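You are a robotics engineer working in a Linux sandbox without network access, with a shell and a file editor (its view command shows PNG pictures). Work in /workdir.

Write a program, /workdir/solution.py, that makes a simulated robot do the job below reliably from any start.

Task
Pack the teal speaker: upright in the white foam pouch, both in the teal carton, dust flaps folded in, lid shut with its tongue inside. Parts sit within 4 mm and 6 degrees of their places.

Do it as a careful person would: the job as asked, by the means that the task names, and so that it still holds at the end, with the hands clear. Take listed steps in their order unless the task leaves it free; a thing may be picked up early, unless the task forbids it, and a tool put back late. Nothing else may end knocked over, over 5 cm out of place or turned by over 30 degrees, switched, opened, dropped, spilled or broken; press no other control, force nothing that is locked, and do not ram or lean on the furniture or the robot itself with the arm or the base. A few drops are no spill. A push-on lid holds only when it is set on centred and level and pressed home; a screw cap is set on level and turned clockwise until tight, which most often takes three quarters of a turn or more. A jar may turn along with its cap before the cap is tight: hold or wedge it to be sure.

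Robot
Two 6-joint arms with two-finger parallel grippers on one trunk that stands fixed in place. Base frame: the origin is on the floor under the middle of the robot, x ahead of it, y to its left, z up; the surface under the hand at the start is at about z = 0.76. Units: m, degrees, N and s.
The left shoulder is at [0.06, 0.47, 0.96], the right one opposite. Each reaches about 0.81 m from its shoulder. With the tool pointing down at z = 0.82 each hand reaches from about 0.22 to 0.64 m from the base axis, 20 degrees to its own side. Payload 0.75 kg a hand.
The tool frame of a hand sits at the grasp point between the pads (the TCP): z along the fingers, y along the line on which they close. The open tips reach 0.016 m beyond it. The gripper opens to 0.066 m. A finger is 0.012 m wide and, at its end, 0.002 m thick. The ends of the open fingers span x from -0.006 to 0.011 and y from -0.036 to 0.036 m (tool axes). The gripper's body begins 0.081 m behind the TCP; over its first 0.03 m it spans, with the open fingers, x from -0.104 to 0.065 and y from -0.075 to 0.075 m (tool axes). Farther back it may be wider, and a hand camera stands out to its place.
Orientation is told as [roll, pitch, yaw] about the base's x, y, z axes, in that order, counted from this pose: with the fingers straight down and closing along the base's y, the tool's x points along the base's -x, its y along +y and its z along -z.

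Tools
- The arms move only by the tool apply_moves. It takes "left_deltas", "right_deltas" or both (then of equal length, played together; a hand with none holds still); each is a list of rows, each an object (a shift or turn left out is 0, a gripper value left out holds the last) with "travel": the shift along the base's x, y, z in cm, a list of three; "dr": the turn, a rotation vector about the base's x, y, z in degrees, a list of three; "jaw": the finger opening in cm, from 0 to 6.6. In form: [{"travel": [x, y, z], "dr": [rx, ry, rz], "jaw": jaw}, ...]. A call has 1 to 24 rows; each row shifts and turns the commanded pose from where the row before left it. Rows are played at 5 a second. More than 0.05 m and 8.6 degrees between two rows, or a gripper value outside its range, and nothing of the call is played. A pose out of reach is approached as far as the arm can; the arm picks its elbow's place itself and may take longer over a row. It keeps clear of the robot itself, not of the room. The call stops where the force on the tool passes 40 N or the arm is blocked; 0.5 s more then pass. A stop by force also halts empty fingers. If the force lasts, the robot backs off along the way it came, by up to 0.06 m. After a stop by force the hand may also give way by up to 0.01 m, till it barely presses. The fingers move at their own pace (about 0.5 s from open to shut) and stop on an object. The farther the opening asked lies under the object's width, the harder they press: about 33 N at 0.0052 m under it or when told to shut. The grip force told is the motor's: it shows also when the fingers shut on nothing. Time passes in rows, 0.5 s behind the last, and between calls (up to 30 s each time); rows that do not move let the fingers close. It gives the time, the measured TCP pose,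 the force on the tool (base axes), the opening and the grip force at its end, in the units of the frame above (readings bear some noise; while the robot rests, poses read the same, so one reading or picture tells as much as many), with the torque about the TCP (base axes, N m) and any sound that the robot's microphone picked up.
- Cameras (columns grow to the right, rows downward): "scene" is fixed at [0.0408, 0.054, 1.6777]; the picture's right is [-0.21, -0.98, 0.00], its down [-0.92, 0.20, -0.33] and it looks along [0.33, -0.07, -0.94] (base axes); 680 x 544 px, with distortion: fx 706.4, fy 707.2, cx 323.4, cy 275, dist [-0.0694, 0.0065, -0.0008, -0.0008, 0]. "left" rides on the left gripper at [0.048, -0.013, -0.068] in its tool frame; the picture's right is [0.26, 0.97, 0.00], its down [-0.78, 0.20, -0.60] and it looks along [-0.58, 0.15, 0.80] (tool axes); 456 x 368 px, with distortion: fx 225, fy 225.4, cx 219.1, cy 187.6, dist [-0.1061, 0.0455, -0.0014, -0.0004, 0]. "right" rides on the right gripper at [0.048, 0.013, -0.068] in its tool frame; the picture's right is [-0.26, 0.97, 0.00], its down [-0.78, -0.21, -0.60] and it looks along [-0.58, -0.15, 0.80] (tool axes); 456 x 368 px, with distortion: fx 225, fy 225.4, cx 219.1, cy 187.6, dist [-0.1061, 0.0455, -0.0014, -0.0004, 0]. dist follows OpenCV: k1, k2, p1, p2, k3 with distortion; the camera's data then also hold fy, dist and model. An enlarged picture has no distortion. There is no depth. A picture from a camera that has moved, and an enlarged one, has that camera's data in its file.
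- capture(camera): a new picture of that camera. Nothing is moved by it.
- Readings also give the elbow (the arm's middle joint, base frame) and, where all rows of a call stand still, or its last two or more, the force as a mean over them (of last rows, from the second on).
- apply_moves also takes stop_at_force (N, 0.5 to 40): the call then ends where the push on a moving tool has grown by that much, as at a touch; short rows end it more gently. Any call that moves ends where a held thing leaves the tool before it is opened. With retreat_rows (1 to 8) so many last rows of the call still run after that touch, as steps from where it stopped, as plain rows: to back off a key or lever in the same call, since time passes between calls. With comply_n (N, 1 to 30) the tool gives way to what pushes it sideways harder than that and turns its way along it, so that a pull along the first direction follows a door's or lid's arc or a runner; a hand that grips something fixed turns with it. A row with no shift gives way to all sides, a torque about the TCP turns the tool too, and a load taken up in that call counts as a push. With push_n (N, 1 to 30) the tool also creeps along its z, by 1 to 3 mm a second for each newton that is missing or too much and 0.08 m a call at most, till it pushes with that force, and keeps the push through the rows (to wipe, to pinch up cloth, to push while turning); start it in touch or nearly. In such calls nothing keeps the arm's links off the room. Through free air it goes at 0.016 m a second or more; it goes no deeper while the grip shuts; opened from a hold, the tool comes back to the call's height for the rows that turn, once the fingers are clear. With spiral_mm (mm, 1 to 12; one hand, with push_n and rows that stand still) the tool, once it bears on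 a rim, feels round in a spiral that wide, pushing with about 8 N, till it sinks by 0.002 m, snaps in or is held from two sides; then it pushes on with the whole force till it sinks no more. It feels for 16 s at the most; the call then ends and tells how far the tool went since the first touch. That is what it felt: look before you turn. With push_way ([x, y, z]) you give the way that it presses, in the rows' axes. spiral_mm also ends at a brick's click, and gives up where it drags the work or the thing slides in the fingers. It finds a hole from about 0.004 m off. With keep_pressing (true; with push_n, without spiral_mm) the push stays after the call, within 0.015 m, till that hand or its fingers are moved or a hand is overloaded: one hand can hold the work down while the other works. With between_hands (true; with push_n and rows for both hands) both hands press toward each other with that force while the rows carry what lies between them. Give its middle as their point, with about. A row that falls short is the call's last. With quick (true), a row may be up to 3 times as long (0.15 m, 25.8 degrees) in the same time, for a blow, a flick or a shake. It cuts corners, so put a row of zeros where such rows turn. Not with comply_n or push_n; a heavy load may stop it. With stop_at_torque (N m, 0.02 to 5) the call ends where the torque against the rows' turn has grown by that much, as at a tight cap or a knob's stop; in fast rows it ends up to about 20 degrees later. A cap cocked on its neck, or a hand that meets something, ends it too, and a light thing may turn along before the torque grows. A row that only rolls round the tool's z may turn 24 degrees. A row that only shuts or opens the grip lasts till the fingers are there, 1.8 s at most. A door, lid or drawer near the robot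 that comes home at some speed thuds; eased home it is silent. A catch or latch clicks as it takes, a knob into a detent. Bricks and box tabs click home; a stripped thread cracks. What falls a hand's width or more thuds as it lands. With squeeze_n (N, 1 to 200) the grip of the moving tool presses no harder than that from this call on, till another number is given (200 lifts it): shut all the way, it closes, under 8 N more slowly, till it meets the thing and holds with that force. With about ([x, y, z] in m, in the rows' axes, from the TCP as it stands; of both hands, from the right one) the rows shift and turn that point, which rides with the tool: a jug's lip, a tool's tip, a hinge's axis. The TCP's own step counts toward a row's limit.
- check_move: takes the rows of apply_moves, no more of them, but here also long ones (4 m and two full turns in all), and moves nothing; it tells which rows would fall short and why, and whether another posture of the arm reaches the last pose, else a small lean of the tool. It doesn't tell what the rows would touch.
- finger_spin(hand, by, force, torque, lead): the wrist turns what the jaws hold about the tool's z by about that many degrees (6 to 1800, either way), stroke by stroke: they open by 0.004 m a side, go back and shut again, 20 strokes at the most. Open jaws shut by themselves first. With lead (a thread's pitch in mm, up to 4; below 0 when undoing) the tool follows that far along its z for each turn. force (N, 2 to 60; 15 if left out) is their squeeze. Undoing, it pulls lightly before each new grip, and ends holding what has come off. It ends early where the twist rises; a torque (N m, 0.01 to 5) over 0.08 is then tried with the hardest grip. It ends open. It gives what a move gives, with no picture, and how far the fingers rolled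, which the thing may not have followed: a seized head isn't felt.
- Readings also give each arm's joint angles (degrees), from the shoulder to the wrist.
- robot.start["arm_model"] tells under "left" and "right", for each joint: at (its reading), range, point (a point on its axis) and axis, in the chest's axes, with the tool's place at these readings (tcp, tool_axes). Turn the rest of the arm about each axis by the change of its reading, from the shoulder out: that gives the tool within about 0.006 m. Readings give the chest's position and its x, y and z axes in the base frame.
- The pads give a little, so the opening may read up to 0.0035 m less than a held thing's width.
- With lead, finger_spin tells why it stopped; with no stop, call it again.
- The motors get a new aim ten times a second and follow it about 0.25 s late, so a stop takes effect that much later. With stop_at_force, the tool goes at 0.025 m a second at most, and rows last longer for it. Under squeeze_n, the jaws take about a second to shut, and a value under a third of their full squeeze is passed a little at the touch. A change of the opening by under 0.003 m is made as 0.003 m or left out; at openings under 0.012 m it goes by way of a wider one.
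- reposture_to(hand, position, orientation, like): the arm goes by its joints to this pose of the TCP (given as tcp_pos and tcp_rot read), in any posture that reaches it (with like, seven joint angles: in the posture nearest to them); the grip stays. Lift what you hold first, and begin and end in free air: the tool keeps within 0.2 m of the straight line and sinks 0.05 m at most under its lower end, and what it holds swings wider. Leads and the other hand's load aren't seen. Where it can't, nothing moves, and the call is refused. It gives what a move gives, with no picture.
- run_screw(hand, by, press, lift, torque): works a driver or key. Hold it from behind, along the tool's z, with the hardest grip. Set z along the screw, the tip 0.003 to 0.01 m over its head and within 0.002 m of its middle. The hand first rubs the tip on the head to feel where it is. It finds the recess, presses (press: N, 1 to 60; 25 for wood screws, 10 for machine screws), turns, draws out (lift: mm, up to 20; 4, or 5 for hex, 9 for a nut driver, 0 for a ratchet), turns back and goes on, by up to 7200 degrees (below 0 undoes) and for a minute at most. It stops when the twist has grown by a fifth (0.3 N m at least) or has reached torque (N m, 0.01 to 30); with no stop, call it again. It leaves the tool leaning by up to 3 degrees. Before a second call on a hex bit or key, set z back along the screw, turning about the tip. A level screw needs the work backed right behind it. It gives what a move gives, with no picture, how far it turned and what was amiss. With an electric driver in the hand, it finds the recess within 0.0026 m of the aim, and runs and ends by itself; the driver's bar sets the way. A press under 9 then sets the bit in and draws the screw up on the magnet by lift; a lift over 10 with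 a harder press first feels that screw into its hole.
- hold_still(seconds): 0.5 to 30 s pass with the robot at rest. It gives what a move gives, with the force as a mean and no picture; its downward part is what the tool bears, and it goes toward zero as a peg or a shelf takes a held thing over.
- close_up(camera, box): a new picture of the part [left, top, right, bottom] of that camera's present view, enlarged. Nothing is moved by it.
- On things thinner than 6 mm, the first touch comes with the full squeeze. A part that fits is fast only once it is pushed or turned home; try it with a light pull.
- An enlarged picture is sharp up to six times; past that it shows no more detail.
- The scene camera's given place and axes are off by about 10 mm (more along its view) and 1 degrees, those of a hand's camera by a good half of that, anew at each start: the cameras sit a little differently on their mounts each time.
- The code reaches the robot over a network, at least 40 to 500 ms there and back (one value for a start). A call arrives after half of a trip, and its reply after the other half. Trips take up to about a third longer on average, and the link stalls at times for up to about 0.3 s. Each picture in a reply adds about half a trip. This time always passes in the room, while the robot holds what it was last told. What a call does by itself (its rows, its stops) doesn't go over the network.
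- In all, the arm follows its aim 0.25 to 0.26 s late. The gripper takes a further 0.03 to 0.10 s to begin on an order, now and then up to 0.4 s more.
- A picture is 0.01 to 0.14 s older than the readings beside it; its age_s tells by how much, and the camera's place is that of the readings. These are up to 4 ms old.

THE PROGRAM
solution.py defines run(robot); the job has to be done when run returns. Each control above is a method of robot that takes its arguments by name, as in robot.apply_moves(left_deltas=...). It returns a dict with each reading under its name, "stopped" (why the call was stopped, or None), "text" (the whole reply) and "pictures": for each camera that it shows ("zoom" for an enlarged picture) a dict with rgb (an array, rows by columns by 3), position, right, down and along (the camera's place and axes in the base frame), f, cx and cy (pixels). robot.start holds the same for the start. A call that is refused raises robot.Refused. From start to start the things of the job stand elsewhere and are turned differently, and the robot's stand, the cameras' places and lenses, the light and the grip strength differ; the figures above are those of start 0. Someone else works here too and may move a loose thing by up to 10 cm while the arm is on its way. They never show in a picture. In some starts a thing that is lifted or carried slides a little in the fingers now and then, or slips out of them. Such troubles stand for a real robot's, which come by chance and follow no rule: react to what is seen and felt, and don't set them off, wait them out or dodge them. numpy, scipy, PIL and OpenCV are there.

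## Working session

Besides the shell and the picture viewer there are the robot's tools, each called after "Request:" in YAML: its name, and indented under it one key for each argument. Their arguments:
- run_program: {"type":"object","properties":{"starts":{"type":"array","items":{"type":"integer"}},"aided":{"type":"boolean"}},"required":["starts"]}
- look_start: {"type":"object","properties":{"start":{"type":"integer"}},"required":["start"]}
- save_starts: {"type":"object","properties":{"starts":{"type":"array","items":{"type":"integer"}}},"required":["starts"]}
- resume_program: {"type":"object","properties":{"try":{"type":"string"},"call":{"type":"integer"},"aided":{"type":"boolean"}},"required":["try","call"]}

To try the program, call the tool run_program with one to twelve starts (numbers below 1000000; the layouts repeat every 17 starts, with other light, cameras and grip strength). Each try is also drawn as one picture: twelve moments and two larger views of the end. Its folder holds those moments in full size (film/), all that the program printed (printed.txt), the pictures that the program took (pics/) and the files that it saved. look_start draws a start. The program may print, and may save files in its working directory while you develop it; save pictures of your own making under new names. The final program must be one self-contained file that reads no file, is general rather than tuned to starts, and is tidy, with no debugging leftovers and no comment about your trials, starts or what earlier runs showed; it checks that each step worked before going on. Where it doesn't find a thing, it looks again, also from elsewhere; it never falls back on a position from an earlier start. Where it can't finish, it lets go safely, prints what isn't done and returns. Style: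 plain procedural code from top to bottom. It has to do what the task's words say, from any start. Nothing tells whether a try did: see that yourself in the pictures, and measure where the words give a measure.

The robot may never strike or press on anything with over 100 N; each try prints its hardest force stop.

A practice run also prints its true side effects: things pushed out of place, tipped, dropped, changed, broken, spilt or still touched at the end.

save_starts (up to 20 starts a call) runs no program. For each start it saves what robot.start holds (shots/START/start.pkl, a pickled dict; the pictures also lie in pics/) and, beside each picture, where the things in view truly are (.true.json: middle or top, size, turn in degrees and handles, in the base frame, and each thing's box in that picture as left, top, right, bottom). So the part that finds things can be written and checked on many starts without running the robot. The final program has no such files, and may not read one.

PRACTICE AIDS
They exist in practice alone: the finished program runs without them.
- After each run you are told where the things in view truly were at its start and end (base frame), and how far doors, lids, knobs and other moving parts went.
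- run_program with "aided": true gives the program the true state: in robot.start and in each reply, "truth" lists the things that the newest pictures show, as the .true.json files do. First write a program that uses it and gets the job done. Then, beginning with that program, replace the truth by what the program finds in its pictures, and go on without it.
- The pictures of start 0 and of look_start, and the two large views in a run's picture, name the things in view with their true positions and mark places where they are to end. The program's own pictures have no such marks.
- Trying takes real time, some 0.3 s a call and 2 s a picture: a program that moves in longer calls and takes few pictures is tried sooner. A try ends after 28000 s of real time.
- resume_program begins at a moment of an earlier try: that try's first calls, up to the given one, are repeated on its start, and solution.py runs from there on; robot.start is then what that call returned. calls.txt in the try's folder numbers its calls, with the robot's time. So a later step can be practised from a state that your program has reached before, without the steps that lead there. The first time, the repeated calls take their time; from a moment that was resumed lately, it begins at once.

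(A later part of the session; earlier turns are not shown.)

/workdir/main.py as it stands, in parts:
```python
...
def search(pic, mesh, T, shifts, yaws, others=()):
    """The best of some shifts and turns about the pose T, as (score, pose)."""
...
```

View /tmp/m.png

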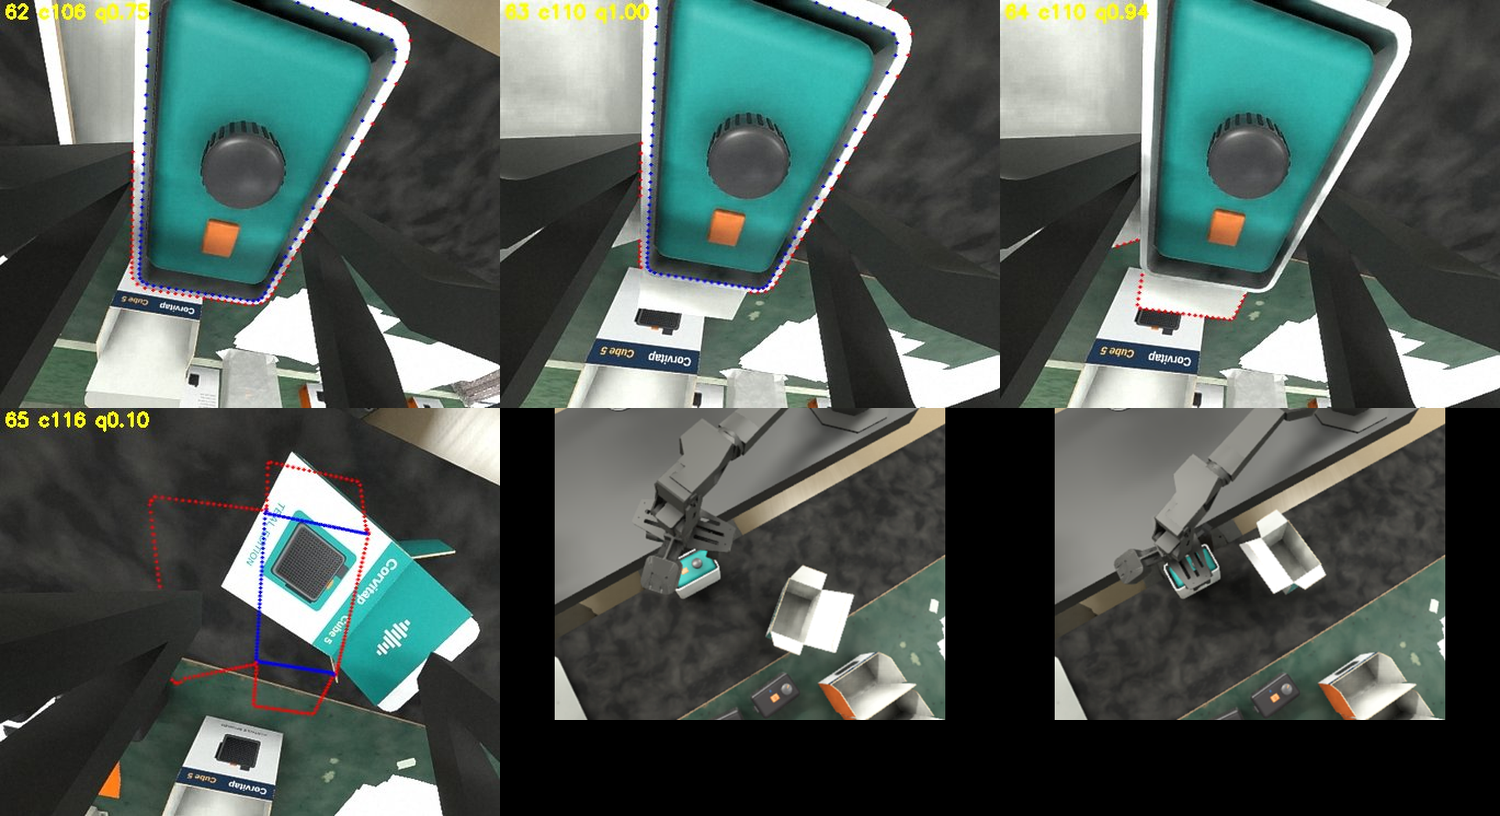

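```bash
cd /workdir && cat > dev/rel_an.py <<'EOF'
import sys, glob, re
for f in sorted(sum((glob.glob('/workdir/runs/%s*/dbg.txt' % a) for a in sys.argv[1:]), [])):
    L = [re.sub(r' +', ' ', l).replace('[ ', '[').replace(' ]', ']') for l in open(f)]
    for i, l in enumerate(L):
        if ' SHOWS carton True' in l:
            j = max(k for k in range(i) if '== move' in L[k]); B = L[j:i]
            looks = [(re.search(r'change (\[.*?\])', b)[1] + re.search(r'vs truth (\[.*?\])', b)[1]) if 'NONE' not in b else '-' for b in B if 'look l carton' in b]
            st = [b for b in B if 'settle' in b][-1]
            end = [x for x in L if ' IN ' in x][-1]
            print(f.split('/')[-2][1:], L[j].split()[6], 'F' + [b for b in B if 'firm' in b][0].split()[-1], *looks, '\n     ', re.findall(r'\[[^]]*\]', st)[-2:], 'seat', l.split('seat')[1].strip(), 'END', end.split(' IN ')[1].split(' t=')[0])
EOF
python3 dev/rel_an.py 053 054 | cut -c1-220
```

```text
53_start20 0 F5.3 [-4.3 -3.9 -0.8 0.][-4.1 1.7 -0.8] [-0.5 -0.3 0.4 -0.][-4.6 1.4 -0.4] [0.6 0.3 -0.2 0.1][-4. 1.7 -0.6] [0.1 0.2 0.6 0.3][-3.9 0.9 0.1] 
      ['[-0.5 0.5 -0.2]', '[0. -0.2 -0.1]'] seat [-0.9 0.5] true [2. -0.1 4. 0.] [1. -0.1 4. 0.] END [0.9 -1.1 4. 0.] [0.1 1. 4. 0.]
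53_start21 20 F4.1 [-0.5 -0.1 0.3 -0.][-14.7 -8.4 -0.8] [0.1 -0.3 -0. 0.1][-14.5 -8.7 -0.8] [-0.4 -0.7 -0. 0.1][-14.8 -9.4 -0.8] [1. 0.8 -0.6 -0.9][-13.9 -8.5 -1.4] 
      ['[-0.1 -0.2 -2.3]', '[0.3 0. -0.]'] seat [-1.2 -3.] true [-1. 0.1 4. 0.] [-0.2 -2. 4. 1.] END [-0.2 -2. 4. -1.] [-0.1 -1. 4. 1.]
53_start22 0 F1.6 [-0.1 0.1 0.1 0.][-9.5 -1.7 -0.4] [0.4 0.2 -0.1 0.3][-9.1 -1.5 -0.4] [-0.5 -0.2 0.8 -0.3][-9.6 -1.7 0.3] 
      ['[0.7 0. -0.]', '[0.1 -0.3 0.2]'] seat [-0.1 0.3] true [-1. 0.1 4. 0.] [1.1 0.9 4. 0.] END [-1. 0.1 4. 0.] [0. 0. 4. 0.]
53_start29 0 F5.2 [-0.3 -0. -0.3 0.][-5.9 -2.1 -1.1] [-0.2 0.2 0.3 -0.1][-6.2 -1.9 -0.9] [0.5 -0.3 0. 0.1][-5.7 -2.2 -0.8] [0.1 0.4 0.2 0.][-5.6 -1.8 -0.6] 
      ['[-0.4 -0.3 0.7]', '[0.2 0. -0.3]'] seat [-1.1 -0.6] true [-1. 0.1 4. 1.] [-1. 0.1 4. 0.] END [-0.1 -1. 4. 1.] [-0.9 1.1 4. 0.]
53_start30 20 F3.3 [1. -0.5 -0.9 -0.][4.4 -3.9 -1.3] [-0.7 -0.6 -0.1 -0.1][3.8 -4.5 -1.4] [0.3 0.4 0.1 0.1][4. -4. -1.3] [2.7 -0.4 0.2 -3.8][3.8 -4.2 -1.1] 
      ['[-0.2 -0.1 -3.5]', '[-0. 0.1 -0.1]'] seat [1.3 -2.2] true [-0.9 1.1 4. 1.] [-0. 0. 4. 1.] END [0.1 1. 4. 1.] [1. -0. 4. 1.]
53_start32 0 F6.4 [0.1 0.3 0.6 -0.][6. 3.6 -1.] [-0.9 0.1 -0.2 0.][5.1 3.7 -1.2] [1. -0.7 -0. -0.1][6.1 2.9 -1.3] [0. 0.5 0. 0.2][6.2 3.4 -1.2] 
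      ['[-0.2 0. -0.9]', '[0.1 -0.1 0.]'] seat [-1.6 1.5] true [1. 0. 4. 0.] [-1. 2. 4. 0.] END [1. 0. 4. 0.] [-1. 2. 4. 0.]
54_start23 0 F2.5 [0.3 0.1 0.1 0.][-7.8 2.2 -0.8] [-2.8 1.7 -0. 0.5][-10.8 3.6 -0.8] [1.4 -2.2 -0.1 -0.5][-9.1 1.6 -0.9] [0.4 -2.1 0.3 -0.7][-8.5 1.5 -0.6] 
      ['[0.3 -0.4 0.1]', '[0.4 -0.1 0.2]'] seat [-2.3 -4.4] true [1.2 1.9 4. 0.] [-1.3 -2.9 4. 0.] END [1.1 0.9 4. 0.] [-0.7 3.1 4. 0.]
54_start24 0 F6.3 [-0.1 0.1 0.1 -0.1][4.9 -0.4 -1.3] [-1.5 0. -0.1 0.1][3.4 -0.5 -1.4] [2.1 0.5 -0.1 -0.][5.4 0.1 -1.4] [1. -6.4 0.2 0.1][5. -1.3 -1.2] 
      ['[-0.6 -0.2 0.5]', '[0.1 -0. 0.1]'] seat [4.7 -4.] true [-3. 0.3 4. 0.] [1.7 -3.2 4. 0.] END [-2.9 1.4 4. -1.] [2. -0.2 4. 2.]
54_start27 10 F1.9 [0.3 0.4 -0.7 -0.2][8.1 2.1 -0.1] [0.5 0.4 0. -0.1][8.6 2.5 -0.] [0.8 -4.3 0.2 -1.6][8.7 3.3 0.1] 
      ['[0.9 -0.2 1.5]', '[0.2 -0.3 -0.1]'] seat [1.4 -4.2] true [0.9 -1.1 4. -1.] [0.9 -2. 4. 0.] END [0.9 -2. 4. 0.] [-0.1 -2. 4. 0.]
54_start28 0 F2.0 [-0.1 0.2 0. 0.][0.9 -3.3 -0.] [1.3 1. 0. -0.8][2. -2.2 0.] [-1.3 -1. 0.1 0.6][0.8 -4.2 0.1] 
      ['[0.6 0.6 -0.4]', '[-0.5 -0.1 -0.]'] seat [2.9 4.3] true [-0.2 -2. 4. 0.] [3.2 1.7 4. 0.] END [0.9 -1.1 4. 0.] [3.3 2.7 4. 0.]
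54_start31 10 F2.0 [0.4 -0.1 -0.1 0.][-4.6 2.3 -0.2] [0.4 0.7 -0. 0.1][-4.3 3. -0.2] [-0.5 -0.8 0.2 -0.1][-4.8 2.1 -0.] 
      ['[0.7 -0.2 -0.2]', '[0.3 -0. -0.]'] seat [-0.4 -3.2] true [1.1 0.9 4. 0.] [-0.1 -2. 4. 0.] END [0.1 1. 4. 0.] [-0.1 -1. 4. 0.]
54_start33 0 F3.0 [-0.2 -0.1 0.4 0.][-10.8 -6.5 -0.1] [2.3 -1.2 0.2 -0.1][-8.3 -7.4 0.1] [-1.8 1.9 -0.3 -0.][-10.2 -5.7 -0.2] [-0.4 -0.8 -0.2 0.2][-10.5 -5.5 -0.3] 
      ['[-0.6 -0.5 -0.7]', '[0.2 0.2 0.3]'] seat [-2.2 -0.] true [-2. 0.1 4. 0.] [0.1 1. 4. -1.] END [-2. -0.9 4. 0.] [-1. 0.1 4. -1.]
```

```bash
cd /workdir && ls && wc -l src/*.py
```

```text
__pycache__
dev
main.py
pics
runs
shots
solution.py
src
start0
   87 src/a_base.py
  116 src/b_shapes.py
  226 src/c_vision.py
  212 src/d_arm.py
  260 src/e_look.py
  196 src/f_plan.py
  174 src/g_carry.py
  240 src/h_fold.py
  123 src/z_run.py
 1634 total
```

```bash
cd /workdir && cat src/g_carry.py src/z_run.py
```

```text
# ---------------------------------------------------------------- picking and placing

CARRY_HEIGHTS = (0.11, 0.135, 0.16, 0.19)
SEAT = 0.004                                                         # the height of a container's floor
OPENING = {'speaker': WIDE, 'pouch': WIDE, 'carton': 0.026}
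LIFT = {'speaker': 0.02, 'pouch': 0.02, 'carton': 0.006}             # over the free bench
RELEASE = {'speaker': 0.057, 'pouch': WIDE, 'carton': 0.020}


def travel(arm, things, H, heights, **options):
    """Go to the pose H at the lowest of some heights that clears the things."""
    points = obstacles(things)
    for height in heights:
        via = [lifted(arm, hand(arm), height), lifted(arm, H, height)]
        if all(room_for(arm, points, hand(arm, q)) > 0.01 for q in line_to(arm, via[1], 0.015, via[0])):
            break
    move(arm, [*via, H], step=0.025 if arm['held'] else 0.035, **options)


def lower(arm, above, H, point):
    """Go down from one pose to another; if something is in the way, come back and return False."""
    now, sag = hand(arm), arm['sag']
    goal = frame((now @ inv(above))[:3, :3], apply(H, point)) @ frame(p=-apply(H, point)) @ H
    for _ in range(2):
        move(arm, [goal], step=0.012)
        if apply(hand(arm), point)[2] < apply(H, point)[2] + 0.006:
            return True
    arm['sag'] = sag
    move(arm, [now])
    return False


def pick(arm, things, name, hold):
    """Take a thing so that it has the pose 'hold' in the hand."""
    thing, entry = things[name], GRIP_DEPTH[name] + 0.006

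    def over(rise, lean):
        return within_reach(arm, shift(z=rise) @ thing['pose'] @ inv(hold), TIP, lean * DEG)

    for _ in range(4):
        view_from_above(arm, things, name, yaw_of(thing['pose'] @ inv(hold) @ frame(DOWN)), doubt=0.03)
        if room(obstacles(things, but=[name]), over(0, 8), HAND_BOXES) < 0.001:
            raise Trouble('there is no room for the hand round the %s' % name)
        seen = thing['pose']
        move(arm, [over(entry + 0.015, 16)], jaw=OPENING[name])
        look(arm, things, name, doubt=0.008, needed=name != 'carton')
        if norm((thing['pose'] - seen)[:2, 3]) > 0.008:
            continue
        above = over(entry, 10)
        move(arm, [above], step=0.015)
        settle(arm, above, TIP, within=0.0007 if name == 'pouch' else 0.002)
        if lower(arm, above, over(0, 8), TIP):
            break
    else:
        raise Trouble('the fingers do not get round the %s' % name)
    settle(arm, over(0, 8), TIP, within=0.003 if name == 'carton' else 0.0013, below=0.004)
    set_jaw(arm, 0, squeeze_n=25 if name == 'speaker' or thing['contents'] else 3 if name == 'pouch' else 12)
    arm.update(held=thing, hold=inv(hand(arm)) @ thing['pose'], origin=thing['pose'])
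    thing.update(pose=None, touches=thing['touches'] + 1)
    if name == 'pouch' and thing['contents']:
        reshape(thing, [0.92])
    move(arm, [lifted(arm, hand(arm), LIFT[name])], step=0.012)
    check_load(arm)


def let_go(arm):
    """Open the fingers a little and rise; returns the load's last pose."""
    name, pose = arm['held']['name'], hand(arm) @ arm['hold']
    set_jaw(arm, RELEASE[name])
    forget_load(arm)
    move(arm, [lifted(arm, hand(arm), apply(hand(arm), TIP)[2] - TABLE + 0.04)], step=0.015)
    return pose


def load_at(arm, pose, lean):
    return within_reach(arm, pose @ inv(arm['hold']), arm['hold'][:3, 3], lean * DEG)


def set_down(arm, things, place):
    """Stand the load on the bench."""
    thing, lift = arm['held'], LIFT[arm['held']['name']]
    travel(arm, things, load_at(arm, shift(z=lift) @ place, 10), (lift, *CARRY_HEIGHTS))
    measure_hold(arm, things, hand_picture(arm, np.zeros((0, 3)))[0])
    move(arm, [load_at(arm, shift(z=-0.0015) @ place, 3)], step=0.008, touching=True)
    pose = let_go(arm)
    thing.update(pose=frame(rz(yaw_of(pose)), [*pose[:2, 3], TABLE]), carried=thing['carried'] + 1)
    if not thing['contents']:
        view_from_above(arm, things, thing['name'])
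    elif not shows_speaker(arm, things, thing['name']):
        raise Trouble('the speaker is not seen in the %s' % thing['name'])


def side_view(arm, things, container, H):
    """The pose beside H from which the camera best fixes a container's place past the load, and how firmly."""
    thing, points, found = things[container], obstacles(things), [(-np.inf, 0, H)]
    for aside, back, height in itertools.product((-0.115, -0.085, 0.085, 0.115), (-0.035, -0.005, 0.025),
                                                 (0.11, 0.15, 0.19)):
        V = lifted(arm, frame(p=H[:3, :2] @ [back, aside] * [1, 1, 0]) @ H, height)
        if reaches(arm, V) and room_for(arm, points, V) > 0.012:
            T = inv(V @ arm['mount']) @ thing['pose']
            edges = outline(thing['mesh'], T, in_hand(arm), step=0.005)
            seen = is_strong(edges) & in_view(arm['lens'], pixels(arm['lens'], apply(T, edges['P'])), 12)
            rows = np.c_[edges['N'][:, :2], np.cross(edges['P'], edges['N'])[:, 2] / 0.03][seen]
            firmness = np.sqrt(abs(np.linalg.eigvalsh(rows.T @ rows)[0]))
            found.append((firmness - tilt_of(V @ inv(H)) / (15 * DEG) - 8 * height, firmness, V))
    return max(found, key=lambda entry: entry[0])[1:]


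def put_into(arm, things, container):
    """Lower the load into a container till the fingertips are at the rim, and let it go."""
    thing, target, rim = arm['held'], things[container], HEIGHT[container]
    place = way_into([arm], things, thing['name'], container)[3]
    if place is None:
        raise Trouble('the %s arm does not reach the %s' % (arm['side'], container))
    flip = inv(target['pose']) @ place

    def at(height, lean):
        return load_at(arm, target['pose'] @ flip @ shift(z=height), lean)

    def deepest():
        tips = apply(inv(arm['hold']), TIP + [(-0.005, 0, 0), (0.005, 0, 0)])
        return at(rim + 0.004 - tips[:, 2].min(), 3)

    firmness, beside = side_view(arm, things, container, at(rim + 0.018, 15))
    if firmness > 2:
        travel(arm, things, beside, CARRY_HEIGHTS)
        look(arm, things, container, doubt=0.006)
    travel(arm, things, at(rim + 0.018, 15), CARRY_HEIGHTS)
    for _ in range(3):
        if not measure_hold(arm, things, hand_picture(arm, np.zeros((0, 3)))[0]):
            raise Trouble('the %s has moved in the fingers' % thing['name'])
        foot, above = arm['hold'][:3, 3], at(rim + 0.008, 8)
        move(arm, [above])
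        settle(arm, above, foot, within=0.0012)
        if lower(arm, above, at(rim - 0.012, 6), foot):
            break
    else:
        raise Trouble('the %s does not enter the %s' % (thing['name'], container))
    target['touches'] += 1
    if not lower(arm, at(rim - 0.012, 6), shift(z=0.004) @ deepest(), foot):
        raise Trouble('the %s sticks in the %s' % (thing['name'], container))
    look(arm, things, container, doubt=0.004, needed=False)
    settle(arm, deepest(), arm['hold'][:3, 3], within=0.001)
    let_go(arm)
    if not is_seated(arm, things, thing['name'], container):
        raise Trouble('the %s is not seen in the %s' % (thing['name'], container))


def shows_speaker(arm, things, container):
    """Look for the knob and key of a speaker that stands on a container's floor, and note its seat there."""
    pic, T = view_from_above(arm, things, container)
    wrap = [moved(pouch_mesh(FIRST_FORM['pouch']), shift(z=SEAT))] if container == 'carton' else []
    others = in_hand(arm) + [moved(mesh, T) for mesh in (things[container]['mesh'], *wrap)]

    def controls(edges):
        return is_strong(edges) & (np.abs(edges['P'][:, :2]) < [0.03, 0.015]).all(1)

    U, _, quality = best_of(fit(pic, speaker_mesh, T @ shift(z=SEAT * (1 + len(wrap))) @ flip, np.zeros(0), others,
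                                STANDING, 0.007, controls) for flip in FLIPS)
    seat = inv(T) @ U
    if quality < 0.55 or norm(seat[:2, 3]) > 0.012:
        return False
    things[container].update(contents=[moved(speaker_mesh(), seat), *wrap], seat=seat)
    return True


def is_seated(arm, things, name, container):
    """See whether a thing sits in its container; if so, it is a part of that from now on."""
    things[name]['pose'] = None
    if shows_speaker(arm, things, container):
        del things[name]
    return name not in things


# ---------------------------------------------------------------- the job

def distance(arm, thing):
    return norm((thing['pose'][:3, 3] - arm['shoulder'])[:2])


def nearest(arms, thing):
    return min((arm for arm in arms if not arm['held']), key=lambda arm: distance(arm, thing))


def make_ready(arms, arm, things):
    """Clear the way for an arm, and calibrate it if this is its first turn."""
    for other in arms:
        if other is not arm:
            park(other)
    if not arm['ready']:
        names = [name for name in things if name != 'speaker' and things[name]['pose'] is not None]
        get_ready(arm, things, min(names, key=lambda name: distance(arm, things[name]) - 0.15 * (name == 'pouch')))


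def withdraw(arms):
    """Open the fingers that hold nothing, and park both hands; the carton is stood down where it is."""
    for arm in arms:
        drive(arm, [], touching=True)
        if arm['held'] and arm['held']['name'] == 'carton':
            move(arm, [shift(z=TABLE - apply(hand(arm), lowest_point(arm))[2]) @ hand(arm)], step=0.01, touching=True)
            let_go(arm)
        if arm['held'] and arm['gap'] < 0.03:
            forget_load(arm)
        if not arm['held'] and arm['gap'] < 0.01:
            set_jaw(arm, 0.014)
        park(arm)
        if not arm['held'] and arm['gap'] < 0.06:
            set_jaw(arm, WIDE, squeeze_n=200)


def empty_hands(arms, things, area):
    """Set down what a hand still holds, at a free place or else where it came from."""
    for arm in arms:
        if arm['held']:
            place = way_aside([arm], things, area, arm['held']['name'])[3]
            set_down(arm, things, arm['origin'] if place is None else place)


def survey(arms, things, bench, pic):
    """Lay out the work area; the first look of a hand shows the scene camera's error."""
    area, sighted = work_area(pic, things), things['pouch']['pose']
    make_ready(arms, nearest(arms, things['pouch']), things)
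    error = (things['pouch']['pose'] - sighted)[:2, 3]
    for name in ('speaker', 'carton'):
        things[name]['pose'] = shift(*error) @ things[name]['pose']
    bench.update(area=area + error, error=error)
    things['carton']['berth'] = frame(rz(5 * DEG), [max(0.35, bench['area'][0, 0] + 0.062), 0.135, TABLE])


def take_stock(robot, arms, things, bench):
    """Find every thing anew, also one that has dropped into its container, and free the hands."""
    withdraw(arms)
    pic = robot.capture(camera='scene')['pictures']['scene']
    view, first = shift(*bench['error']) @ camera_of(pic), dict(transfers(things)[:1])
    for name, thing in list(things.items())[::-1]:
        if any(arm['held'] is thing for arm in arms):
            continue
        thing['touches'] += 1
        if name in first and bench['area'] is not None and things[first[name]]['pose'] is not None:
            arm, thing['pose'] = nearest(arms, things[first[name]]), None
            make_ready(arms, arm, things)
            if is_seated(arm, things, name, first[name]):
                continue
        pose = find_on_bench(pic, view, thing)
        thing['pose'] = find_by_hand(arms, thing) if pose is None else pose
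    if bench['area'] is None:
        survey(arms, things, bench, pic)
    empty_hands(arms, things, bench['area'])


def carry(arms, things, name, arm, hold, goal):
    """Bring a thing into a container, which the hand first measures with its view free, or to a place."""
    make_ready(arms, arm, things)
    if isinstance(goal, str):
        place = best_way([(0, arm, hold)], obstacles({}), [things[goal]['pose'] @ flip for flip in FLIPS],
                         (HEIGHT[goal], HEIGHT[goal] / 3))[3]
        view_from_above(arm, things, goal, None if place is None else yaw_of(place @ inv(hold) @ frame(DOWN)), 0.03)
        pick(arm, things, name, hold)
        put_into(arm, things, goal)
    else:
        pick(arm, things, name, hold)
        set_down(arm, things, goal)


def pack(arms, things, area):
    """Put the speaker into the pouch and the pouch into the carton, and have that at its berth."""
    carton = things['carton']
    for _ in range(14):
        if not transfers(things) and (at_berth(carton) or carton['form'][LID] < 120 * DEG):
            return
        carry(arms, things, *(centring_move(arms, things) or next_move(arms, things, area)))
    raise Trouble('the things were moved about to no end')


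def run(robot):
    arms, things = [new_arm(robot, side) for side in ('left', 'right')], new_things()
    bench, done = dict(area=None, error=np.zeros(2)), False
    for _ in range(8):
        try:
            take_stock(robot, arms, things, bench)
            pack(arms, things, bench['area'])
            for arm in arms[::-1]:
                make_ready(arms, arm, things)
            shut_carton(arms, things)
            done = True
            break
        except (Trouble, robot.Refused) as trouble:
            print('Going on from a new look:', trouble)
    try:
        withdraw(arms)
        empty_hands(arms, things, bench['area'])
        withdraw(arms)
    except (Trouble, robot.Refused) as trouble:
        print('The hands are not clear:', trouble)
    if not done:
        undone = ['the %s is not in the %s' % pair for pair in transfers(things)]
        print('Not done: ' + ', '.join(undone + ['the carton is not shut']))
```

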